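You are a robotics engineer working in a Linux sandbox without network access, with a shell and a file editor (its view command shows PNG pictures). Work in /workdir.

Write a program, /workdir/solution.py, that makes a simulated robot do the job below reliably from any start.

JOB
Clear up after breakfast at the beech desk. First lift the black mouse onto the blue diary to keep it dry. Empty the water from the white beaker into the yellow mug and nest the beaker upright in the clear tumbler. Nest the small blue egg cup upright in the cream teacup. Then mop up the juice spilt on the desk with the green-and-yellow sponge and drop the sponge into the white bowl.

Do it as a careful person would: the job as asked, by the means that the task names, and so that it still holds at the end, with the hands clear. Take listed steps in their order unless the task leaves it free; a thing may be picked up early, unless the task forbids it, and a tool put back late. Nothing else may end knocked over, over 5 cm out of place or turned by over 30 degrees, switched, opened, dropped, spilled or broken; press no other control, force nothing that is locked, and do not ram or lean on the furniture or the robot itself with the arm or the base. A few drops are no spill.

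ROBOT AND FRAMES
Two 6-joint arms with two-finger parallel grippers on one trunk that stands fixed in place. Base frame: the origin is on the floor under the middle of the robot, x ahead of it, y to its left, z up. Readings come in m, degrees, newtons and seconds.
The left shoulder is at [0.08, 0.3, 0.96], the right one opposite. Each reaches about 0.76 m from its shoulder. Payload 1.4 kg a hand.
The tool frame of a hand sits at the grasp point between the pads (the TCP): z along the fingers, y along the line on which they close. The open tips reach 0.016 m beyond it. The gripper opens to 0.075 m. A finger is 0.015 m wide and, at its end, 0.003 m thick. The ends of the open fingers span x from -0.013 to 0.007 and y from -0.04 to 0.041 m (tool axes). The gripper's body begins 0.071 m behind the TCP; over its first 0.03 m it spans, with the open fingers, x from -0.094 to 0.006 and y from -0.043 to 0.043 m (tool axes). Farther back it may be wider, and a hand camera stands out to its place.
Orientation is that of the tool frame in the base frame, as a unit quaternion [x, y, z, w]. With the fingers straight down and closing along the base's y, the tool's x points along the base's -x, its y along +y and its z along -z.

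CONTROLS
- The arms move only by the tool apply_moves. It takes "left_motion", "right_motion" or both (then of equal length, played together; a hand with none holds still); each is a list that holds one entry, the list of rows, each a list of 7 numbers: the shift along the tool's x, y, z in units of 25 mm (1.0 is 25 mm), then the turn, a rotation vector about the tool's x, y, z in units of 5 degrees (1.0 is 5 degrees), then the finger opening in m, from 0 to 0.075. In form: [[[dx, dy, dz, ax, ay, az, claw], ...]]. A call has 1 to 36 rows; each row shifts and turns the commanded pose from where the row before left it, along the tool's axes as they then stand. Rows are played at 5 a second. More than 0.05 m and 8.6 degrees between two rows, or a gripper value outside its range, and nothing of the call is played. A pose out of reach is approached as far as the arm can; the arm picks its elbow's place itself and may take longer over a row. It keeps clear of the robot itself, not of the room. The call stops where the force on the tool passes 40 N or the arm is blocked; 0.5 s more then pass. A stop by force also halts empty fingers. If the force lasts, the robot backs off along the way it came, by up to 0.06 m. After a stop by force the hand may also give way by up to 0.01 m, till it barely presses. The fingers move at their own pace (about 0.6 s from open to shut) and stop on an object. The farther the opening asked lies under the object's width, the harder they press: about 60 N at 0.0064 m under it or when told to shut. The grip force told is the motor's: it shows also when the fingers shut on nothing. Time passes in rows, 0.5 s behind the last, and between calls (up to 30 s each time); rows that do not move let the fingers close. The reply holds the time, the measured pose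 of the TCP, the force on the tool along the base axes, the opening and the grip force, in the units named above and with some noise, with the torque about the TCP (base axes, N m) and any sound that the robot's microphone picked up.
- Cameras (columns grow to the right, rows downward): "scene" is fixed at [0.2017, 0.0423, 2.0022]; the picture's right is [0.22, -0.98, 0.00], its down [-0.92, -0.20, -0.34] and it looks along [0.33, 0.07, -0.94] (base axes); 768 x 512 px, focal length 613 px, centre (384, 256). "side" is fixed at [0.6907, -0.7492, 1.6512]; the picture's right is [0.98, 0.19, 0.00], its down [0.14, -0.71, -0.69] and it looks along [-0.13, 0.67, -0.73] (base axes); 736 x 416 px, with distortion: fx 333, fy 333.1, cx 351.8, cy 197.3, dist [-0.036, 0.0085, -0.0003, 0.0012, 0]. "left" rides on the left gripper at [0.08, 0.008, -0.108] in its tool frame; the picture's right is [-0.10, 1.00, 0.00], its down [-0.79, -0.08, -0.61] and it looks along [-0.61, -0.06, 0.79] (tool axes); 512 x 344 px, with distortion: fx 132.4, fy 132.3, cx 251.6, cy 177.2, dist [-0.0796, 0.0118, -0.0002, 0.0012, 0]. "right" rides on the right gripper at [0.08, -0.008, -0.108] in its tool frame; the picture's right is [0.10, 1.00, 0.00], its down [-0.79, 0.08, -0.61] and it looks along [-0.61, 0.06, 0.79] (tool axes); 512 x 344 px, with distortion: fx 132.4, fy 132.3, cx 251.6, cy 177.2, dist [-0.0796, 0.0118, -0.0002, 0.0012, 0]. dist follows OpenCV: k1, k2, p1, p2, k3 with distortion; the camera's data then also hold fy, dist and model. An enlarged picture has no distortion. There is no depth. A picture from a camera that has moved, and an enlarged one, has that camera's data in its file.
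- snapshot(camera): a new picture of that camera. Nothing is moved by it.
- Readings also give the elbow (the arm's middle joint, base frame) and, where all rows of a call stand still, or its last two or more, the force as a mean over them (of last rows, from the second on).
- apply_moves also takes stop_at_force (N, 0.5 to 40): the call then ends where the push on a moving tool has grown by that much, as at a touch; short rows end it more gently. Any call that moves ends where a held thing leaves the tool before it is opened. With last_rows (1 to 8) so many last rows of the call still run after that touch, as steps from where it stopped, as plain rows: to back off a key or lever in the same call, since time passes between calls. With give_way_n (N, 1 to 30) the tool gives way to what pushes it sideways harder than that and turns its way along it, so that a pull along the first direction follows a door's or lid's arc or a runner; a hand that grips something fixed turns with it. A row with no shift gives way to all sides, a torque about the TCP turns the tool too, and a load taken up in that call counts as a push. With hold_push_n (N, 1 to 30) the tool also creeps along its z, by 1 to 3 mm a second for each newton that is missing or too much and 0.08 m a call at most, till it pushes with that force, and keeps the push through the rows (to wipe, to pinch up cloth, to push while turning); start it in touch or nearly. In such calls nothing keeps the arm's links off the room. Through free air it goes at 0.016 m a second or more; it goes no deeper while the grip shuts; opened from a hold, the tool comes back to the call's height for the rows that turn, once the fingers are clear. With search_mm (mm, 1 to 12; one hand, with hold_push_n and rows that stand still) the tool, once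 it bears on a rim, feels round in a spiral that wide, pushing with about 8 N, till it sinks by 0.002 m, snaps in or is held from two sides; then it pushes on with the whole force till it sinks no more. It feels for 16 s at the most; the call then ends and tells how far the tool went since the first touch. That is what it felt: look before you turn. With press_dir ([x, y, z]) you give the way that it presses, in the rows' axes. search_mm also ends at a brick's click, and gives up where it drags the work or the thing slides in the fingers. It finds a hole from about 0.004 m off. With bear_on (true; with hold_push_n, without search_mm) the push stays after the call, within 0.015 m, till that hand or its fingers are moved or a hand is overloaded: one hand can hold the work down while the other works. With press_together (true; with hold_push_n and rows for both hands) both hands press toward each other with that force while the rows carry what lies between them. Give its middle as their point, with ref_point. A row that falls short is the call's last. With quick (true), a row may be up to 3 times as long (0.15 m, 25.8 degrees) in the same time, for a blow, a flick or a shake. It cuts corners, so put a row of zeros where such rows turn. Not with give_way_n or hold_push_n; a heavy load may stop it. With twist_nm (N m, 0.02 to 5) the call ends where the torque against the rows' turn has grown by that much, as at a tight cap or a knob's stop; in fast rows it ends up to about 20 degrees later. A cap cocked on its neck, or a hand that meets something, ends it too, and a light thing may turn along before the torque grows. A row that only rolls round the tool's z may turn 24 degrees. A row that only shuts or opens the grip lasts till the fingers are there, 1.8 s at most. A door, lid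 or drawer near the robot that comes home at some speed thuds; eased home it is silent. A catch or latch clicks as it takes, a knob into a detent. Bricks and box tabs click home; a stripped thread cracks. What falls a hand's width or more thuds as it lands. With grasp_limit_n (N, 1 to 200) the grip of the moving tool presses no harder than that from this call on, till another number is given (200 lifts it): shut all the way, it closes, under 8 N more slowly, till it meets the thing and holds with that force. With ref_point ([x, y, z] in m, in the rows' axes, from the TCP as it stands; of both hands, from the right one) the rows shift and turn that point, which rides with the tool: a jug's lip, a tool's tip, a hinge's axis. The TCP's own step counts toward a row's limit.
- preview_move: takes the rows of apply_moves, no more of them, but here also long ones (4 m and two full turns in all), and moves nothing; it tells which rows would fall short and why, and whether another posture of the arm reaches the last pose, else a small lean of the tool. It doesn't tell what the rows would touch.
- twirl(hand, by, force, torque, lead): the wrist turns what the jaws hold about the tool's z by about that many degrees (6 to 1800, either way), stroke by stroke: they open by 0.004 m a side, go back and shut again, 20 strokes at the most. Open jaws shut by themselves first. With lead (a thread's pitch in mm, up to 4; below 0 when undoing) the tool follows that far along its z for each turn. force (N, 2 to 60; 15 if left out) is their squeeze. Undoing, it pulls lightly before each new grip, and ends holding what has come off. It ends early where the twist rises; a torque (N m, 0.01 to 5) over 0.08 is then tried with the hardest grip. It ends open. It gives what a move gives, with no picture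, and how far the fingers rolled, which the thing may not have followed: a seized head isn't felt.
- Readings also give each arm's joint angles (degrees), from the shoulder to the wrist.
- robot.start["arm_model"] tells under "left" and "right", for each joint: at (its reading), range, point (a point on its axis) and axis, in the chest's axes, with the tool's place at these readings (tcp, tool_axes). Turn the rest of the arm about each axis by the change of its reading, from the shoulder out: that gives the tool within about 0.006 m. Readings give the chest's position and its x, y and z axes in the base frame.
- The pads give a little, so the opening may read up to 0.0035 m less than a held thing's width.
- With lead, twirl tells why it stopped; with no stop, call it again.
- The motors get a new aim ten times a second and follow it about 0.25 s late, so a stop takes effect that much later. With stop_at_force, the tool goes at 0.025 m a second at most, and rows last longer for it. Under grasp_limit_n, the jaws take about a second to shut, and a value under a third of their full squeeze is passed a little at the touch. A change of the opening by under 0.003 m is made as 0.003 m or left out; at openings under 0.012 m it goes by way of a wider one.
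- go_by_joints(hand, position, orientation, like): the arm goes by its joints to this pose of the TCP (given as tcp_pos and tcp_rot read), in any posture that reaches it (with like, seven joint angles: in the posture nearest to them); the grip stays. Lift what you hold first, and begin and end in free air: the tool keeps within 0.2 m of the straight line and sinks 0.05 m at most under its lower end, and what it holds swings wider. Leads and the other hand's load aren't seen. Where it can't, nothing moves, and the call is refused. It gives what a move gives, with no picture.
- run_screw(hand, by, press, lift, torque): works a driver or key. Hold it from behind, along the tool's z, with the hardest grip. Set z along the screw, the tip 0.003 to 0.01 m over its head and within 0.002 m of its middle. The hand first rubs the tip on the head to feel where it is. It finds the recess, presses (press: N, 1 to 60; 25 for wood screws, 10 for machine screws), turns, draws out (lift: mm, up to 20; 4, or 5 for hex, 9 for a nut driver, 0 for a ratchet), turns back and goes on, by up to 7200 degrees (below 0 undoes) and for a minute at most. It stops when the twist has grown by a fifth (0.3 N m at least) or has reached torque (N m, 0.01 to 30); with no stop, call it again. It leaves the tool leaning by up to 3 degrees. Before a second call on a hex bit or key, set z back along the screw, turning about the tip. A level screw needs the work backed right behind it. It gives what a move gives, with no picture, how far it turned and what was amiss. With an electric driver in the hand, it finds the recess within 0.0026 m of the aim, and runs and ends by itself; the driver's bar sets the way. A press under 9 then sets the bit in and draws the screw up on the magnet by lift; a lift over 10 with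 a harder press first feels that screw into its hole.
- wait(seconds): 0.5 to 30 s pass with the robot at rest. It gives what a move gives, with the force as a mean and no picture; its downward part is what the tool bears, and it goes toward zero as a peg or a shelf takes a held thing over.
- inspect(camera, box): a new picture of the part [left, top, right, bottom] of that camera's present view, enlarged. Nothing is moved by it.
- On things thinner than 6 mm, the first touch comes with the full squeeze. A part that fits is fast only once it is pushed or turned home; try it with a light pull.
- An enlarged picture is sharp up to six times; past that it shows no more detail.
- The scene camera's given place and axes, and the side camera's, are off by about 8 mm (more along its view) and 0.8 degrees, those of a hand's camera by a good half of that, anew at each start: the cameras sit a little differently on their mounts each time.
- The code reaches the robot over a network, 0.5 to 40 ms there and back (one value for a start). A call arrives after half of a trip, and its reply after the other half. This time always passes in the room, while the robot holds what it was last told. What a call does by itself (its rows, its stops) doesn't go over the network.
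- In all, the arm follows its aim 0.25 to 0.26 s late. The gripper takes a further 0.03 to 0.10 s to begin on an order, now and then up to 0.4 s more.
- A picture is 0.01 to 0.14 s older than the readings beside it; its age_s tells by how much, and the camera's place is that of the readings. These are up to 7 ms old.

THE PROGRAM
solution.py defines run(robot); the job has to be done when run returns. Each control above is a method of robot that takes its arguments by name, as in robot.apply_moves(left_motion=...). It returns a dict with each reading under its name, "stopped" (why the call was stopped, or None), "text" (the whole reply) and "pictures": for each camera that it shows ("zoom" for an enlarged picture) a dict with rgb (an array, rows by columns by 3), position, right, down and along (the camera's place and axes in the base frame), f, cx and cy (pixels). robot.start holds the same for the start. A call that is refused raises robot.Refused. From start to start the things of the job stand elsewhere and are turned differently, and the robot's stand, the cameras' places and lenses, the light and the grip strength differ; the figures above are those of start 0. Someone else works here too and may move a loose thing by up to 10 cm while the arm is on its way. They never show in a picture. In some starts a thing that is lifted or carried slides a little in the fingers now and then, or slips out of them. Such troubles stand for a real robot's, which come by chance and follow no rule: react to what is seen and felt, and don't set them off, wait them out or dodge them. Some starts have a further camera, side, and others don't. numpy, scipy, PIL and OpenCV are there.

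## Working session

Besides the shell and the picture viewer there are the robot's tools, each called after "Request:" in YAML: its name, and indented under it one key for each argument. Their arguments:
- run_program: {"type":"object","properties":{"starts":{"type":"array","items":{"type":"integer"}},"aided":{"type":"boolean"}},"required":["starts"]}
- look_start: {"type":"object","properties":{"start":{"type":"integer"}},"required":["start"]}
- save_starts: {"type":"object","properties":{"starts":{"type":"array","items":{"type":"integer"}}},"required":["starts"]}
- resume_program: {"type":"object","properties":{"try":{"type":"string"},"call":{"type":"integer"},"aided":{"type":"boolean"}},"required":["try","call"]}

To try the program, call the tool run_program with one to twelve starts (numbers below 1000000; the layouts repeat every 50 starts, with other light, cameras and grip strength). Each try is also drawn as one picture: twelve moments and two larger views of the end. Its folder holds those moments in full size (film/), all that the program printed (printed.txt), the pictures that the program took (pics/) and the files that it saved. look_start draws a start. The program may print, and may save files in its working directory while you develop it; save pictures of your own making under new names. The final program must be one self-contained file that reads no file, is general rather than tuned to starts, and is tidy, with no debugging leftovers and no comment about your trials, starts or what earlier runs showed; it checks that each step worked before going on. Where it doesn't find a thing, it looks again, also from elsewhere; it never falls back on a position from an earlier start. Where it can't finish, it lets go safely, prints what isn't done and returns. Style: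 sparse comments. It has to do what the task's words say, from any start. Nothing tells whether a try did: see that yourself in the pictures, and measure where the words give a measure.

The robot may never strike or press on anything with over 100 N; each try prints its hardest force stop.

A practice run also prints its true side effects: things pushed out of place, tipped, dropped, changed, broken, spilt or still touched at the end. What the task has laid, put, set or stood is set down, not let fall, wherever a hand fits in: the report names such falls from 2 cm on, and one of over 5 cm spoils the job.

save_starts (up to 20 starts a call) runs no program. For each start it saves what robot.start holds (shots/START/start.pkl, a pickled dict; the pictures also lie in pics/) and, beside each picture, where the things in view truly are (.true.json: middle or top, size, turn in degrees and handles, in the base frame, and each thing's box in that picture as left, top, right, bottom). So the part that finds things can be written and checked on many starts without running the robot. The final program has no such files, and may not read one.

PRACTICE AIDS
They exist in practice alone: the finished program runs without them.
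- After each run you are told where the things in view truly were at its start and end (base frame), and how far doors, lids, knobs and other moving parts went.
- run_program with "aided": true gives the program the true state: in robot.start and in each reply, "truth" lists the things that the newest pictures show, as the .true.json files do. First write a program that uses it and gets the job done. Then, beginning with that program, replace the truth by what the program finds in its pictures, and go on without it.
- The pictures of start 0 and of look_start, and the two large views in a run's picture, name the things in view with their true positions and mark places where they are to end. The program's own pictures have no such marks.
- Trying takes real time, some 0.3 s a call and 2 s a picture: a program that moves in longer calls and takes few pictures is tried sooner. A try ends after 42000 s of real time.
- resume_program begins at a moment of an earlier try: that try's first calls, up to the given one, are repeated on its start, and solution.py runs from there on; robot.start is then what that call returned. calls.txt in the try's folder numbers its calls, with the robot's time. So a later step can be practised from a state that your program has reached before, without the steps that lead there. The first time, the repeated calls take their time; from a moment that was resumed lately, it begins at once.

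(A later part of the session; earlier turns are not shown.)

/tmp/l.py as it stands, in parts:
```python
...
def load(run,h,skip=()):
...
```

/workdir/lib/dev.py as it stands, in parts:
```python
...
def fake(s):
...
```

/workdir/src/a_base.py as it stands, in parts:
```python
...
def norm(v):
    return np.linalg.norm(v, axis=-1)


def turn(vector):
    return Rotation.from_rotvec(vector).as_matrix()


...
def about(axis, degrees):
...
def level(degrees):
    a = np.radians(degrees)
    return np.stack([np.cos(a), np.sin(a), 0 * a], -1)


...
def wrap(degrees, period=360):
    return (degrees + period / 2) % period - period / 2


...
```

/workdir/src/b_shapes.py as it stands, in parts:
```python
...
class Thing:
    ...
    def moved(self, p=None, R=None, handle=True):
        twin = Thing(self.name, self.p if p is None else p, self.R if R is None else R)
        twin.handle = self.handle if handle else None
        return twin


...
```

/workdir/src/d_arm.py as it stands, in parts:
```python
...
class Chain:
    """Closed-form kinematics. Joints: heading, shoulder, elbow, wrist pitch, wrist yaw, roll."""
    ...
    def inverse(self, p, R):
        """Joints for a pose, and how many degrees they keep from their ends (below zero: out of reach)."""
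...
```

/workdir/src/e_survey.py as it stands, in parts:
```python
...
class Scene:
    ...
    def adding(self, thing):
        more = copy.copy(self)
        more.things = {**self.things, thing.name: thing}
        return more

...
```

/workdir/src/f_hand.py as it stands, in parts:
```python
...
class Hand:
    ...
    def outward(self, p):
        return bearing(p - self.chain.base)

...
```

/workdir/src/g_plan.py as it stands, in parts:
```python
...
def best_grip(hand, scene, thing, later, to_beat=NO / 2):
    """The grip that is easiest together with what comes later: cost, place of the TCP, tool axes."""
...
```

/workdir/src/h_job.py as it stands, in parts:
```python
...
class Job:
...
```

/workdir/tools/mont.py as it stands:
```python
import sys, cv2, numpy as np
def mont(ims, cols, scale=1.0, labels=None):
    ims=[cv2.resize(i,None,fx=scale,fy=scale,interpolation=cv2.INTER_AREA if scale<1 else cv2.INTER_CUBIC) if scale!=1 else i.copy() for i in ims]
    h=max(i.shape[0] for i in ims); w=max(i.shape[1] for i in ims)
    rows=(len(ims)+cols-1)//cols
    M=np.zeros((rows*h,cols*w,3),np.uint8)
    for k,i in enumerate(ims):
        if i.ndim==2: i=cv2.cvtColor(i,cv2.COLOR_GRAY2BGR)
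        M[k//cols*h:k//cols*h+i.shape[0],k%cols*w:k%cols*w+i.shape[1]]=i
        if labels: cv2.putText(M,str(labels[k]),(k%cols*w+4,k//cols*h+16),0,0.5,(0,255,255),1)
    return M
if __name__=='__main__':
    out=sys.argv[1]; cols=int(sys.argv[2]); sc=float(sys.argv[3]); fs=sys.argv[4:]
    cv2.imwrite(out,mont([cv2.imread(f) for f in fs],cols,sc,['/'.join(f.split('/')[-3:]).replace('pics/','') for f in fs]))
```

```bash
cd /workdir; sed -n '/== nudge left sponge/,/survey061/p' runs/015_start23/log.txt | cut -c1-200; python3 tools/mont.py view/a.png 3 1 runs/015_start23/look05[3467].jpg runs/015_start23/look059.jpg runs/015_start23/look060.jpg
```

```text
 215.3 == nudge left sponge
 222.2   move l 2 [678.  353.8 930. ] [ 3.8 60.   0. ] err [-1.5 -2.1  1.9] 0.3 F [-7.4 -0.1  0.2]
 222.2 look052 l d[0.4 0.1 0.5] r[ 0.2  0.5 -0.2] f[1.5 0.6] bea:0.84/25 spo:0.74/44 bow:0.88/67 tum:0.70/27
 226.8   move l 1 [769.2 362.2 869.6] [ 3.8 60.   0. ] err [1.9 0.6 3.4] 0.3 F [-6.6 -0.7 -0.6]
 226.8 look053 l d[-0.6  0.8 -1.8] r[ 0.2 -0.2  0.3] f[-0.9  0.4] spo:0.62/75
 228.4   move l 1 [768.3 362.5 846.6] [ 4.1 60.  -0. ] err [-0.6  0.5  1.7] 0.1 F [-0.4  0.2  0.7]
 228.4 look054 l d[ 0.3 -0.1 -0.8] r[ 0.3 -0.1  0.2] f[-1.2 -0.4] spo:0.69/69
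 230.2   move l 1 [767.2 362.2 822.6] [ 3.8 60.   0. ] err [2.1 0.9 8.2] 1.0 F [-0.7  0.3  3.4]
 234.7   move l 8 [705.4 304.7 822.6] [-41.2  60.    0. ] err [5.7 1.2 8. ] 1.7 F [-7.  -1.6  1.7]
 236.6   move l 1 [711.1 305.9 890.6] [-40.8  60.8   1.4] err [ 0.6 -1.7 -2.3] 0.2 F [ 7.   0.7 -1.1]
 241.4   move l 3 [300. 300. 960.] [-0. 15.  0.] err [-2.2 -2.  -3. ] 0.3 F [-3.   0.3 -2.2]
 241.4 survey055 ['beaker', 'egg cup'] wet 844 missing [] dia(586,-370,4) bow(693,572) tea(575,-118) mug(670,29) tum(577,265) bea(578,264) egg(575,-118) mou(717,-193,98) spo(720,297,48)
 241.4 == grasp left sponge
 249.3   move l 2 [679.9 296.8 950. ] [ 42.5  55.  -15. ] err [-1.9  0.8  0.9] 0.4 F [-5.1  1.3 -0.6]
 249.3 look056 l d[-1.1 -2.3  0.9] r[-0.4 -0.3 -0.2] f[-0.5 -2.5] bea:1.00/35 spo:0.88/64 bow:0.96/45 tum:0.89/35
 251.5   move l 1 [719.5 294.2 875.2] [ 42.6  55.  -15. ] err [-0.9  1.3  2.2] 0.3 F [-7.2  1.   0.7]
 251.5 look057 l d[ 0.5 -0.7  0.2] r[-0.1  0.1 -0.3] f[0.5 2.2] bea:0.66/23 spo:0.89/76 bow:0.76/50
 252.9   move l 1 [720.  296.4 852.2] [ 42.2  55.  -15. ] err [ 0.3 -0.7  1.5] 0.3 F [-1.4 -0.6  2.1]
 252.9 look058 l d[0.2 0.1 0.3] r[0.2 0.  0.1] f[-0.1  0.5] spo:0.81/68 bow:0.62/44
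 254.5   move l 1 [719.9 296.9 820.2] [ 41.9  55.  -15. ] err [ 4.9  1.7 12.6] 1.3 F [-1.3 -0.1  3.6]
 254.5 look059 l d[ 0.3 -0.8 -2.6] r[0.7 0.2 0.1] f[-0.9  2.2] spo:0.87/60 bow:0.68/37
 255.7   move l 1 [719.  299.1 820.2] [ 42.9  55.  -15. ] err [0.4 2.9 0.7] 0.8 F [ 6.5 -1.1  0.3]
 255.7 !! Trouble the sponge is not where it was
 255.7 look060 l d[-0.   0.6  0.8] r[-0.2  0.  -0. ] f[0. 0.] spo:0.28/51 bow:0.48/29
 257.7   move l 1 [719.4 302.6 866.7] [ 42.8  55.7 -15.2] err [ -4.5   0.3 -14.5] 1.8 F [-1.9 -0.7 -3. ]
 264.3   move l 3 [300. 300. 960.] [-0. 15.  0.] err [-0.2 -1.3  2.5] 0.7 F [4.  1.4 2.3]
 264.3 survey061 ['beaker', 'egg cup'] wet 844 missing ['sponge'] dia(586,-370,4) bow(693,572) tea(575,-118) mug(670,29) tum(577,265) bea(578,264) egg(575,-118) mou(717,-192,98)
```

View /workdir/view/a.png

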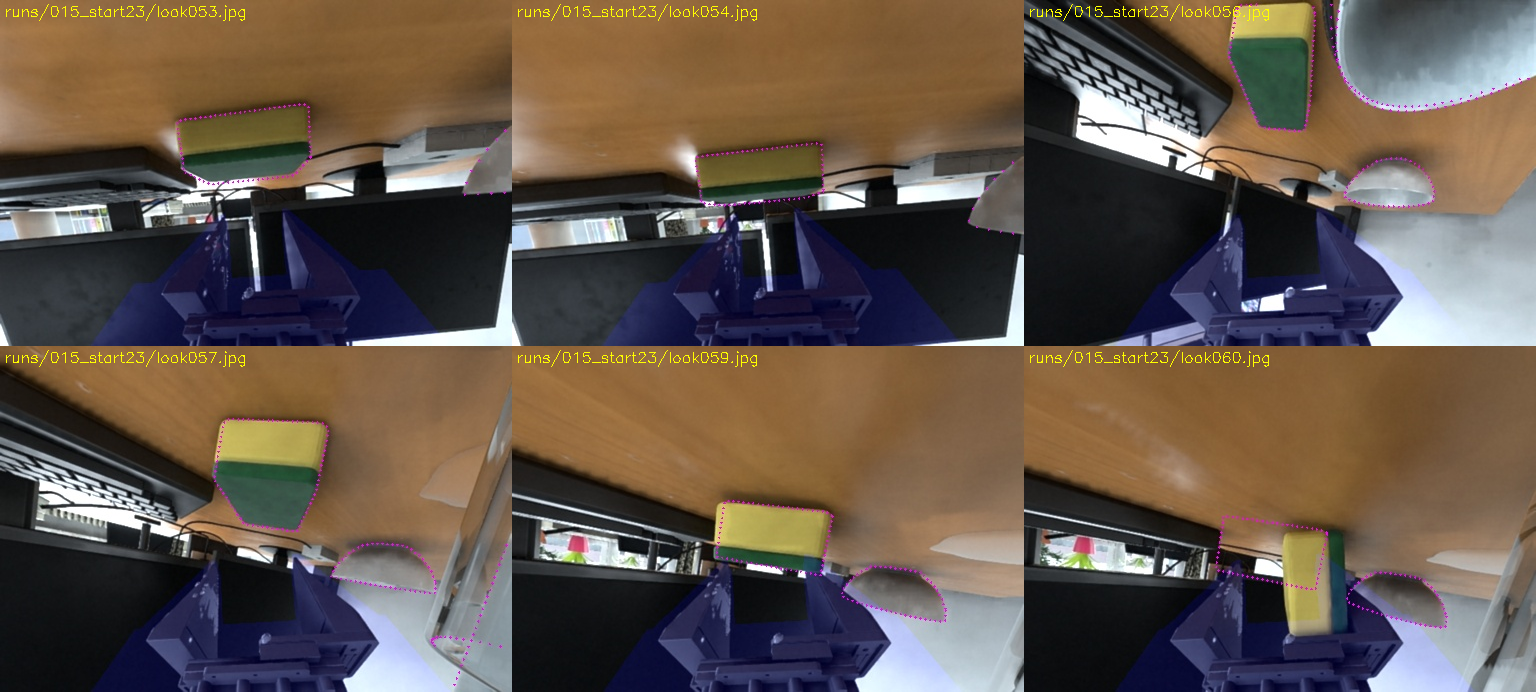

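```bash
cd /workdir; export OMP_NUM_THREADS=1; cat > /tmp/c.py <<'E'
import sys; sys.path.insert(0,'/workdir/lib'); from dev import *
for s in map(int,sys.argv[1:]):
    sc,L,Rr=fake(s); T=sc.things; m=T['mouse']; H=Rr
    job=Job.__new__(Job); job.poured=False; job.hands=[L,Rr]
    c0=best_grip(H,sc,m,job.effort)[0]
    if c0<5: continue
    out=H.outward(m.p); line='%2d r%.0f rel%3.0f c%4.1f |'%(s,norm((m.p-H.chain.base)[:2])*1000,wrap(m.yaw-out,180),min(c0,99))
    for a in (-60,-45,-30,-15,0,15,30,45,60):
        t=m.moved(m.p-level(out)*0.012,about(2,out+a))
        line+=' %2.0f'%min(99,best_grip(H,sc.adding(t),t,job.effort)[0])
    line+=' | egg'+str(np.round((T['egg cup'].p-m.p)[:2]@about(2,out)[:2,:2]*1000))+' tea'+str(np.round((T['teacup'].p-m.p)[:2]@about(2,out)[:2,:2]*1000))
    print(line,flush=True)
E
seq 0 39 | xargs -P 2 -n 5 python3 /tmp/c.py | sort -n
```

```text
 0 r618 rel -5 c 9.2 | 11  3 12 99  2  1  1  4  6 | egg[-135.   32.] tea[-34. 135.]
 1 r628 rel-83 c99.0 | 99 10  3  2  2  6 16 99 99 | egg[-88.  18.] tea[-10. 156.]
 2 r653 rel 87 c99.0 | 99 99 99  6  3  6  6 15 99 | egg[ -63. -100.] tea[-123.   74.]
 9 r579 rel-87 c99.0 |  9  3  0  2  5  3  0  1  5 | egg[-118.  -10.] tea[-100.  140.]
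10 r633 rel-56 c99.0 | 99 13  2  2 99 13  2  5  8 | egg[-135.  -18.] tea[-111.  138.]
11 r584 rel 83 c99.0 | 16  6  2  0  0  0  3  9 99 | egg[-92.   5.] tea[-51. 177.]
13 r576 rel-16 c 6.5 |  2  2  3  4  2  0  0  0  1 | egg[-149.   25.] tea[ 13. 109.]
14 r591 rel 78 c 9.4 |  2  1  1  0  2  6  5  1  2 | egg[-150.  -50.] tea[-19. 136.]
15 r633 rel  5 c99.0 | 99  9  2  2 99  9  2  5 11 | egg[-127.  -15.] tea[-77. 120.]
18 r580 rel  1 c 6.9 |  8  5  1  1  4  5  1  1  4 | egg[-121.  -21.] tea[-125.  127.]
22 r610 rel -5 c11.5 | 99  7  2  2  2  0  3 10 99 | egg[-104.    5.] tea[-49. 135.]
23 r658 rel 84 c99.0 | 99 99 99 99 99 99  4  7 99 | egg[-155.  -21.] tea[-134.   79.]
26 r591 rel-77 c10.3 | 20 13  5  1  1  3  1  2  6 | egg[-100.  -28.] tea[-142.  115.]
28 r572 rel-12 c 6.0 |  2  0  3  3  2  0  0  0  1 | egg[-144.   28.] tea[-28. 144.]
30 r584 rel-75 c 8.7 |  4  1  1  6  4  0  0  1  2 | egg[-157.   17.] tea[-143.  166.]
31 r624 rel-15 c99.0 |  5  2  2 99 14  1  2  4  6 | egg[-154.   14.] tea[-16. 137.]
35 r587 rel-85 c99.0 |  4  2  0  0  0  0  0  1  2 | egg[-138.  145.] tea[ -4. 139.]
37 r592 rel-87 c99.0 |  5  5  4  7  6  0  0  1  3 | egg[-149.   17.] tea[-149.  153.]
39 r628 rel 87 c99.0 | 99 99  5  1  1  1  7 99 11 | egg[-108. -100.] tea[-119.  140.]
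```

```bash
cd /workdir; sed -n '/== grasp left beaker/,/survey063/p' runs/015_start10/log.txt | cut -c1-200; ls runs/015_start10 | grep -v look; cat runs/015_start10/printed.txt
```

```text
 180.7 == grasp left beaker
 186.2   move l 2 [678.7  52.4 950. ] [-42.8  70.   -0. ] err [-0.2  0.2 -0.6] 0.2 F [-7.3  2.7  0.2]
 186.2 look042 l d[ 5.7  7.2 -2.7] r[ 0.9 -0.7  0.1] f[ 1.2 -1.1] bea:0.78/74 mug:0.49/61 tea:0.56/40 tum:0.46/59
 188.8   move l 1 [717.   36.4 925.7] [-42.8  70.    0. ] err [1.9 2.4 2. ] 0.2 F [-8.3  3.4  0.3]
 188.8 look043 l d[ 3.3 -1.8  2. ] r[ 0.2 -0.  -0.2] f[-1.4 -0.4] bea:0.94/84 mug:0.47/81 tea:0.83/17
 190.4   move l 1 [715.7  36.1 902.7] [-42.8  70.    0. ] err [ -3.8   0.2 -13.3] 1.6 F [ 1.   0.5 -0.1]
 190.4 look044 l d[-0.6 -0.9 -0.2] r[-0.  -0.2  0.2] f[-2.  -0.4] bea:0.91/87 mug:0.27/61 tea:0.71/36
 191.7   move l 1 [713.7  35.7 902.7] [-42.8  70.    0. ] err [3.8 0.9 8.7] 1.0 F [-1.5  1.4 -2.6]
 191.7 look045 l d[-0.  -1.9 -1.5] r[0.  0.  0.5] f[1.8 1.9] bea:0.90/95 mug:0.39/70 tea:0.92/22
 192.9   move l 1 [715.5  37.6 902.7] [-42.8  70.    0. ] err [-2.7 -0.5 -6.1] 0.5 F [ 5.  -1.   0.7]
 192.9 look046 l d[-0.5  0.3  1.2] r[-0.1  0.1 -0.5] f[-0.8  0.1] bea:0.95/97 mug:0.38/64 tea:0.75/36
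 194.6   move l 1 [714.7  37.7 870.7] [-42.8  70.    0. ] err [-0.7 -2.7  7. ] 0.8 F [-1.2 -0.1  0.8]
 194.6 look047 l d[-0.2  1.1  0.4] r[-0.1 -0.1  0.3] f[-0.7 -2.4] bea:0.95/79 mug:0.34/66 tea:0.78/38
 195.8   move l 1 [714.   35.3 870.7] [-42.8  70.    0. ] err [-0.3 -0.2  4.3] 0.5 F [-10.3   3.4   1. ]
 195.8 look048 l d[-0.1  0.2 -0.2] r[-0.2 -0.   0.2] f[-0.5 -0.9] bea:0.93/76 mug:0.38/65 tea:0.75/40
 197.1   move l 1 [713.6  34.4 870.7] [-42.8  70.    0. ] err [ 0.5 -0.2  2.8] 0.6 F [-9.7  2.8  1.8]
 197.1 look049 l d[-0.4 -0.4 -0. ] r[ 0.  -0.1  0.2] f[-0.6 -0.3] bea:0.92/75 mug:0.41/65 tea:0.72/41
 199.7   grip l 0.0 -> 62.5 F 25.7
 201.4   move l 1 [714.5  36.4 904. ] [-42.5  70.6   0.3] err [ -5.    3.8 -23.2] 3.3 F [ 0.2 -0.7 -3.4]
 201.4 look050 l d[-1.8 -0.5 -1.1] r[ 0.2 -0.  -0.6] held[ 1.6 -0.7 84.5][-0.1  1.1  0.4] w62.5 bea:0.93/75 mug:0.24/61 tea:0.69/39
 201.4 == pour left 
 204.6   move l 3 [705.9 -32.9 954.5] [-39.9  71.7  -0.1] err [ 2.5 -1.   3.3] 0.5 F [-10.3   4.4  -2.3]
 204.6 look051 l d[ 1.4  2.2 -2.2] r[ 0.3  0.2 -0.4] f[-2.2 -2.2] held[ 1.8 -0.4 84.2][-0.   0.1  0.1] w62.5 bea:0.90/75 mug:0.75/85
 206.1   move l 1 [704.  -35.1 954.2] [-39.9  71.8  -0.2] err [-0.7  1.  -8.4] 1.4 F [16.9 -7.1 -1.5]
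 206.1 look052 l d[-0.4  0.  -0.6] r[0.3 0.3 0.2] f[-0.2 -0.5] held[ 1.8 -0.6 84.6][-0.  -0.6  0.1] w62.5 bea:0.89/75 mug:0.71/91 tea:0.54/22
 207.3   move l 1 [703.7 -35.6 954.6] [-39.9  71.2  -0.3] err [-1.2  0.9 -8.6] 0.8 F [ 2.7 -1.  -2.7]
 207.3 look053 l d[-0.1 -0.2 -0.2] r[-0.1  0.2  0.1] f[-0.2  0. ] held[ 1.9 -0.5 84.3][ 0.  -0.1 -0. ] w62.5 bea:0.96/75 mug:0.81/85 tea:0.54/23
 208.6   move l 1 [703.7 -35.6 954.3] [-39.9  71.1  -0.3] err [-0.3  2.   7. ] 0.3 F [15.  -7.6 -0.3]
 208.6 look054 l d[-0.8 -0.7  0.1] r[ 0.1  0.1 -0.2] f[0.5 1.4] held[ 2.1 -0.5 85. ][-0.   0.1  0.1] w62.5 bea:0.91/75 mug:0.72/79 tea:0.46/17
 210.7   move l 1 [694.5 -51.4 954.2] [-40.2  68.6  14.4] err [-1.  -0.5  0.9] 0.5 F [ 1.9 -1.2 -2.3]
 210.7 look055 l d[ 1.2  1.5 -0.8] r[-0.1 -0.1  0.3] f[-0.8 -1.4] held[ 2.1 -0.5 84.5][ 0.  -0.1 -0.1] w62.5 bea:0.92/75 mug:0.88/81 tea:0.64/26 egg:0.90/17 mou:0.88/16
 218.4   move l 6 [ 666.3 -100.4  954.7] [-177.1  -77.4   71.5] err [ 3.7 -3.  23.8] 3.2 F [-6.9  7.2  1.6]
 220.4 look056 l d[-0.2 -1.5  2.5] r[-0.3 -0.2  0.1] held[ 1.6 -1.3 85.2][-0.   0.5  0.1] w62.0 bea:1.00/75 mug:0.54/25
 225.1   move l 7 [702.6 -36.  955.2] [-39.9  71.6  -0.4] err [-0.8  0.   5.2] 0.6 F [-3.1  0.1  0.5]
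 225.1 == put left tumbler
 229.3   move l 2 [577.1  80.  990. ] [-23.9  71.6  -0.4] err [-1.2  2.7  0.9] 0.2 F [ 1.  -1.  -2.9]
 229.3 look057 l d[ 3.2 -1.1 -2.2] r[-0.  -0.4  0.2] f[-1.1  1.1] held[ 1.9 -0.5 84.4][ 0.1  0.  -0.3] w62.0 bea:0.98/75 mug:0.17/43 tea:0.23/51 egg:0.41/16 mou:0.69/16 tum:0.56/50
 230.7   move l 1 [612.8  65.5 987.2] [-23.9  71.6  -0.4] err [-1.1  1.4  0.9] 0.3 F [-5.   2.6 -0.7]
 230.7 !! Trouble the tumbler is not where it was
 230.7 look058 l d[-1.   0.3  0.8] r[ 0.   0.2 -0.1] f[0. 0.] held[ 2.  -0.5 84.4][-0.  -0.5  0. ] w62.0 bea:0.98/74 mug:0.09/54 tea:0.24/38 tum:0.41/57
 234.6   move l 3 [350. 320. 970.] [ 0.  71.7 -0.4] err [ 0.5 -1.4  3.4] 0.9 F [-0.2 -0.4  0.6]
 234.6 survey059 ['mouse'] wet 945 missing ['beaker'] dia(575,-498,2) bow(591,438) tea(595,-210) mug(663,-104) tum(613,66) egg(570,-409) mou(587,-498,0) spo(750,295,43)
 234.6 == put left tumbler
 239.8   move l 3 [614.7  64.8 986.4] [-24.   71.1  -0.1] err [ 1.  -2.7  0.7] 0.2 F [-8.   4.9 -1.9]
 239.8 look060 l d[-0.5  0.7 -1.6] r[ 0.5  0.6 -0.2] f[-1.4 -0.9] held[ 3.7 -0.5 84.4][-0.   1.8 -0.1] w62.0 bea:0.98/77 mug:0.65/51 tea:0.44/39 tum:0.87/52
 241.1   move l 1 [614.7  63.3 978.4] [-24.   72.9  -0. ] err [-0.7 -0.9 -1.2] 0.4 F [ 4.2 -0.4  2.2]
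 241.1 look061 l d[-0.3  0.1 -0.1] r[-0.1  0.3  0.1] f[-0.4 -0.2] held[ 3.9 -0.7 84.3][-0.   0.2  0.1] w62.0 bea:0.97/77 mug:0.61/52 tea:0.42/38 tum:0.78/59
 243.4   move l 1 [614.5  62.8 914.3] [-24.   73.1  -0.1] err [-0.9 -1.   0.9] 0.3 F [0.6 0.7 2.2]
 243.4 look062 l d[-0.3  0.2  1.2] r[ 0.1 -0.4  0. ] f[0. 0.] held[ 3.9 -0.7 84.3][0. 0. 0.] w62.0 mug:0.64/39 tea:0.34/48
 245.1   move l 1 [614.5  62.8 894.3] [-24.   73.1  -0.1] err [-1.4  1.  -1.2] 0.3 F [-0.8 -0.2  2.7]
 247.1   grip l 73.0 -> 73.0 F 0.1
 249.1   move l 1 [612.9  63.1 953.5] [-23.9  73.    0.1] err [-0.5 -0.7  1. ] 0.4 F [-0.8  0.6 -4.2]
 252.0   move l 3 [300. 300. 960.] [-0. 15.  0.] err [ 1.9 -0.7  3.3] 0.9 F [ 3.1 -2.   2.8]
 252.0 survey063 ['beaker', 'mouse'] wet 945 missing [] dia(575,-498,2) bow(591,438) tea(595,-210) mug(663,-104) tum(613,66) bea(613,68) egg(570,-409) mou(587,-498,0) spo(750,295,43)
calls.txt
film
film.png
log.txt
moves.pkl
pics
pics.pkl
printed.txt
solution.py
survey001.jpg
survey007.jpg
survey011.jpg
survey015.jpg
survey019.jpg
survey027.jpg
survey028.jpg
survey032.jpg
survey041.jpg
survey059.jpg
survey063.jpg
survey066.jpg
survey076.jpg
survey080.jpg
survey089.jpg
survey093.jpg
All done.
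sim 382 real 3956
```

```bash
cd /workdir; python3 - <<'E'
import cv2,numpy as np
a=cv2.imread('runs/015_start10/survey041.jpg'); b=cv2.imread('runs/015_start10/survey059.jpg')
f=lambda i:cv2.resize(i[60:420,640:1140],None,fx=1.6,fy=1.6)
cv2.imwrite('view/a.png',np.hstack([f(a),f(b)]))
E
python3 tools/mont.py view/b.png 3 1 runs/015_start10/look04[29].jpg runs/015_start10/look05[0458].jpg
```

```text
(no output)
```

View /workdir/view/a.png

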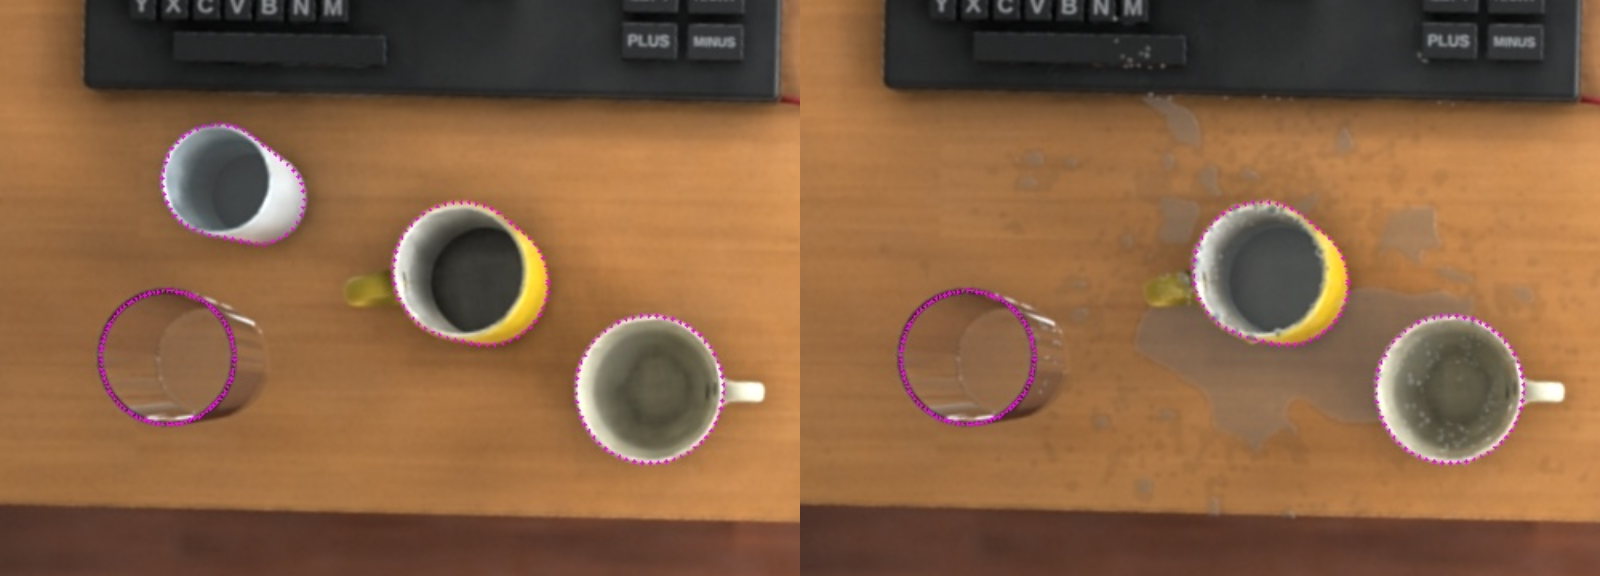

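View /workdir/view/b.png

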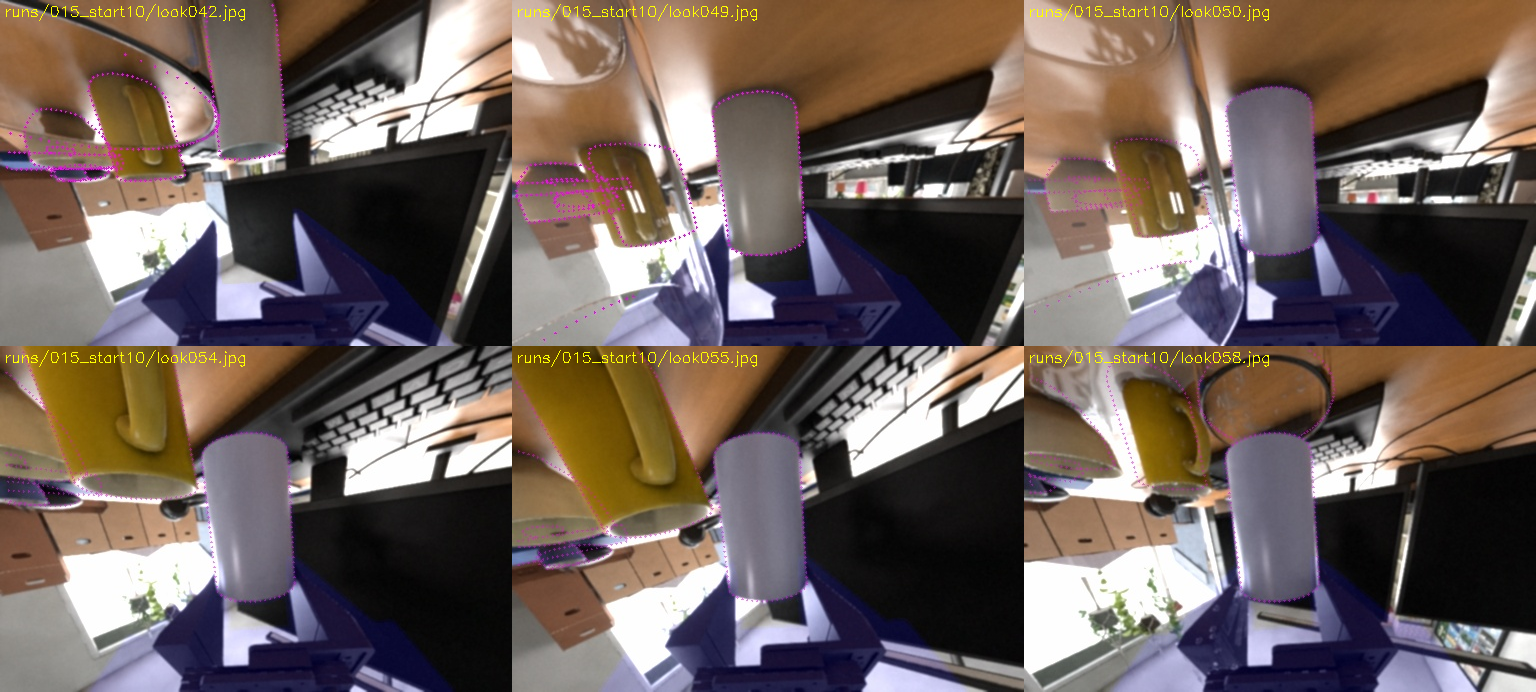

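```bash
cd /workdir; export OMP_NUM_THREADS=1; cat > tools/playdata.py <<'E'
import sys; sys.path.insert(0,'/workdir/lib'); from dev import *
def playdata(run):
    "per hand: list of (t, commanded joints per row, measured joints, width, gripforce)"
    m,st=pickle.load(open(run+'/moves.pkl','rb')); out={}
    for h in ('left','right'):
        ch=Chain(st,h); rd=lambda r:(np.array(r[h+'_tcp_pos']),Rotation.from_quat(r[h+'_tcp_rot']).as_matrix())
        p,R=rd(st); L=[]
        for n,k,r in m:
            if n!='apply_moves' or h+'_motion' not in k: continue
            if any('out of reach' in a for a in r): break
            qs=[]
            for row in k[h+'_motion'][0]:
                p=p+R@np.array(row[:3])*0.025; R=R@turn(np.radians(5*np.array(row[3:6]))); qs.append(ch.inverse(p,R)[0])
            if r['stopped']: p,R=rd(r); L.append(None); continue
            L.append((r['time'],np.array(qs),ch.inverse(*rd(r))[0],r[h+'_width'],r[h+'_gripper_force']))
        out[h]=ch,L
    return out
if __name__=='__main__':
    np.set_printoptions(precision=2)
    ch,L=playdata(sys.argv[1])[sys.argv[2]]; prev=None
    for x in L:
        if x and float(sys.argv[3])<=x[0]<=float(sys.argv[4]):
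            t,qs,q,w,f=x; print(t,len(qs),'q',q.round(0),'cmd-meas',qs[-1]-q,'last dq',(qs[-1]-(prev if len(qs)<5 else qs[-5])) if prev is not None else '')
        if x: prev=x[1][-1]
E
python3 tools/playdata.py runs/015_start10 left 185 226
```

```text
186.2 17 q [-16.  46.  72.  -8. -23.   8.] cmd-meas [-0.11  0.65 -0.43 -0.25 -0.4   0.18] last dq [ -0.25  11.1  -14.01  -2.59  -3.87   1.35]
188.8 9 q [-17.  59.  53.  -2. -22.   6.] cmd-meas [-0.37  0.47  0.36 -0.11  0.35 -0.52] last dq [-0.32  4.07 -6.26  2.11  0.17 -0.43]
190.4 5 q [-17.  59.  60.  -9. -22.   6.] cmd-meas [-0.08  0.05 -0.15 -0.64  0.01 -0.19] last dq [-0.09  0.31  5.78 -5.87  0.15 -0.33]
191.7 3 q [-17.  58.  59.  -8. -23.   6.] cmd-meas [ 0.15 -1.29  0.51 -0.91 -0.23  0.07] last dq [ 0.63 -2.22 -0.87 -0.2  -0.98  0.61]
192.9 3 q [-17.  58.  60.  -9. -23.   6.] cmd-meas [ 0.32  0.17 -0.08  0.39 -0.37  0.18] last dq [ 0.37  1.63  1.02  1.   -0.77  0.29]
194.6 5 q [-17.  60.  62. -14. -23.   6.] cmd-meas [-0.05  0.79  0.52 -0.49  0.41 -0.34] last dq [-0.48  2.39  2.01 -4.92  0.86 -0.44]
195.8 3 q [-17.  61.  62. -13. -23.   6.] cmd-meas [-0.14  0.92 -0.56  0.31  0.31 -0.18] last dq [-0.22  0.59 -1.58  1.24  0.02  0.32]
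197.1 3 q [-17.  61.  61. -13. -23.   6.] cmd-meas [-0.18  0.8  -0.59  0.77 -0.03  0.09] last dq [-0.08  0.27 -0.48  0.53 -0.44  0.28]
198.1 2 q [-17.  61.  61. -13. -23.   6.] cmd-meas [ 0.03  0.19 -0.23  0.42  0.11 -0.04] last dq [ 0.24 -0.72  0.38 -0.3   0.16 -0.22]
199.7 2 q [-17.  61.  61. -13. -23.   6.] cmd-meas [-0.17  0.17 -0.26  0.41  0.21 -0.18] last dq [0. 0. 0. 0. 0. 0.]
201.4 6 q [-17.  60.  59.  -7. -23.   6.] cmd-meas [ 0.11 -2.19 -0.51 -1.44 -0.1   0.05] last dq [ 0.19 -2.12 -1.35  3.2  -0.12  0.18]
204.6 12 q [-24.  62.  42.   3. -13.   2.] cmd-meas [-0.26 -0.63  0.54 -2.23  0.3  -0.43] last dq [-3.03  2.97 -4.47 -0.69  4.02 -1.58]
206.1 4 q [-25.  61.  45.   2. -12.   2.] cmd-meas [-0.26 -2.3   0.63 -2.85  0.2  -0.49] last dq [-0.56 -2.8   3.51 -1.77  0.77 -0.67]
207.3 3 q [-25.  60.  46.   1. -12.   1.] cmd-meas [-0.03 -1.55 -1.53 -1.1  -0.49 -0.58] last dq [ 0.21  0.49 -1.52  1.01 -0.84 -0.2 ]
208.6 3 q [-25.  60.  45.   2. -13.   1.] cmd-meas [ 0.1  -1.37 -1.12 -1.83 -0.48 -0.35] last dq [ 0.34 -0.7  -0.59  0.16 -0.3  -0.02]
210.7 7 q [-29.  59.  46.   3.  -4.  14.] cmd-meas [-0.31 -1.69 -0.47 -1.37  0.44  0.58] last dq [-2.72 -0.18  0.4   0.51  5.9   8.05]
218.4 35 q [-44.  76.  38. -26.  36. 104.] cmd-meas [-0.19  0.06  0.65 -1.   -0.03  0.15] last dq [-0.43  2.1  -1.52 -3.55  1.12  8.34]
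225.1 20 q [-25.  59.  47.  -0. -13.   2.] cmd-meas [ 0.3   0.87 -0.76 -0.53 -0.39 -0.37] last dq [  5.45   2.06  -1.01  -1.83 -11.43 -16.02]
```

```bash
cd /workdir; export OMP_NUM_THREADS=1; for r in runs/011_* runs/015_*; do echo -n "$r: "; awk '/== pour/{p=1} p&&/move . 6 /{sub(/.*move/,""); gsub(/ +/," "); printf "%s", $0; p=0}' $r/log.txt; awk '/== grasp . *.*beaker/{p=1} p&&/grip/{q=1} q&&/move/{sub(/.*err/,"");gsub(/ +/," "); print " | lift",$0; exit}' $r/log.txt; done; cat exp/e5.py; cat tools/after.py; for r in runs/011_* runs/015_*; do ls $r/survey* | head -0; done
```

```text
runs/011_start12:  l 6 [536.5 -69.7 951.5] [ 95.2 -63.8 -56.4] err [ 3. -1. 9.3] 1.6 F [ 0.2 -0.1 1.5] | lift  [ -5.4 3.3 -14.1] 2.0 F [-1.5 0.6 -3.7]
runs/011_start3:  r 6 [582.6 -60.4 944. ] [-66.2 -54.5 56.2] err [ 6.3 4. 13. ] 2.7 F [-6.4 0. 0.4] | lift  [ -4.3 -6.6 -18.5] 3.0 F [ 0.7 0.5 -4.4]
runs/011_start5:  l 6 [528.5 19.8 944.5] [ 68.2 -58.3 -47.4] err [ 5.4 -3. 9.1] 2.2 F [-1.2 -0.4 0.7] | lift  [ -6.8 -0.5 -18.8] 2.8 F [ 0.6 0.3 -4.5]
runs/011_start9:  l 6 [523.6 -82.3 944.8] [ 64.5 -52.8 -56.8] err [ 5.3 -4.1 13.5] 2.6 F [-2.1 0.7 1.6] | lift  [ -4.1 5.6 -22.1] 2.8 F [ 7.9 -4.9 -3.3]
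runs/015_start1:  l 6 [653.5 24.8 938.6] [ 86. -44. -56.2] err [ 4.6 -1. 21.5] 3.2 F [-6.1 1.2 2. ] | lift  [ -5.8 1.4 -13.5] 2.7 F [-0.6 -0.6 -4.2]
runs/015_start10:  l 6 [ 666.3 -100.4 954.7] [-177.1 -77.4 71.5] err [ 3.7 -3. 23.8] 3.2 F [-6.9 7.2 1.6] | lift  [ -5. 3.8 -23.2] 3.3 F [ 0.2 -0.7 -3.4]
runs/015_start17:  l 6 [684.2 -41. 956.9] [-178. -73. 70.8] err [ 3.2 -1.3 21.6] 3.0 F [-9.9 7.9 1.6] | lift  [ -3.5 2.8 -14.9] 2.1 F [ 0. 0.7 -3.9]
runs/015_start2:  l 6 [570.1 96.9 938.4] [-119.2 -50. 46.9] err [ 5.4 -3.8 12.5] 2.9 F [-0.3 0.5 1.1] | lift  [ -6.5 3.1 -22.8] 3.0 F [ 3.8 -1.6 -4. ]
runs/015_start23:  l 6 [674.8 34.9 946.2] [-156.9 -53.2 64.8] err [ 3.3 -2.1 11.2] 2.0 F [0.5 0.1 1.9] | lift  [ -4.3 0.7 -12.2] 2.0 F [-0.7 1. -4.5]
runs/015_start37:  r 6 [582.5 100.1 938.9] [155.4 -42.4 -56.4] err [ 2.2 2.9 15.7] 2.5 F [-0.2 -0.3 2.4] | lift  [ -4. -4.3 -24.1] 3.2 F [-1.3 0. -4.7]
runs/015_start4:  l 6 [619.3 -66.9 940. ] [ 85.1 -45.4 -56.5] err [ 4.6 -2.8 13.4] 2.4 F [-1. -0.4 1.2] | lift  [ -4.2 3.4 -16.2] 2.4 F [ 0.5 0.5 -3.5]
runs/015_start7:  l 6 [551. 49.6 946. ] [-137.7 -52.7 47.6] err [ 3.8 -2.4 10.7] 2.2 F [ 2.2 -1.5 0.6] | lift  [ -8.3 0.8 -22.6] 3.0 F [-0.6 0.1 -4.2]
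def main(job):
    import re
    global LIP_SHORT,LIP_HIGH
    v=None
    seed=job.robot.start['left_tcp_pos']; log(os.getcwd(),sys.argv)
    m=re.search(r'start(\d+)',os.getcwd()); v=int(m[1])//50 if m else 0
    speed=(0.04,0.075,0.04,0.06)[v]
    if v in(1,2): LIP_SHORT=np.array([0.05,0.032,0.022,0.022,0.022,0.021,0.02,0.018]); LIP_HIGH=np.array([0.035,0.05,0.042,0.028,0.02,0.014,0.011,0.01])
    if v==3: LIP_SHORT=np.array([0.05,0.03,0.017,0.008,0.003,0.002,0.002,0.002]); LIP_HIGH=np.array([0.035,0.05,0.048,0.04,0.028,0.018,0.012,0.01])
    log('variant',v); print('variant',v)
    mv=Hand.move
    def move(h,*poses,**k):
        if k.get('speed')==0.075 and len(poses)==6:
            mv(h,*poses[:3],speed=speed); film(job,'60',job.scene.things['mug'].top,0.1); mv(h,*poses[3:],speed=speed); film(job,'106',job.scene.things['mug'].top,0.1)
        else: mv(h,*poses,**k)
    Hand.move=move
    job.survey(); hand=job.take('beaker',job.effort)
    cost,plan=pouring(hand,job.scene,hand.held,job.need('mug')); log(cost,plan); job.pour(hand,plan); job.survey()
"crop of the last overhead tiles around mug/tumbler/puddle: python3 tools/after.py runs..."
import sys,re; sys.path.insert(0,'/workdir/lib')
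from dev import *
ims=[]
for run in sys.argv[1:]:
    pics=pickle.load(open(run+'/pics.pkl','rb'))
    k=max(i for i,p in enumerate(pics) if 'scene' in p[3])
    views=[View(pics[k][3]['scene'])]+[View(p[3]['zoom']) for p in pics[k+1:] if p[2]['camera']=='scene']
    v=plan_view(views); L=[l for l in open(run+'/log.txt') if ' survey' in l][-1]
    m=np.array(re.search(r'mug\((-?\d+),(-?\d+)',L).groups()+(790,),float)/1000
    u=int(v.project(m)[0]); im=np.clip(v.raw*1.35,0,255).astype(np.uint8)[130:450,max(u-340,0):max(u-340,0)+560,::-1].copy()
    cv2.putText(im,run[5:],(3,15),0,0.5,(0,255,255)); ims.append(cv2.resize(im,None,fx=1.25,fy=1.25,interpolation=cv2.INTER_CUBIC))
ims+=[ims[0]*0]*(len(ims)%2)
cv2.imwrite('view/a.png',np.vstack([np.hstack(ims[i:i+2]) for i in range(0,len(ims),2)]))
```

```bash
cd /workdir; export OMP_NUM_THREADS=1; python3 tools/after.py runs/015_start{1,17,2,23,37,7}
```

```text
(no output)
```

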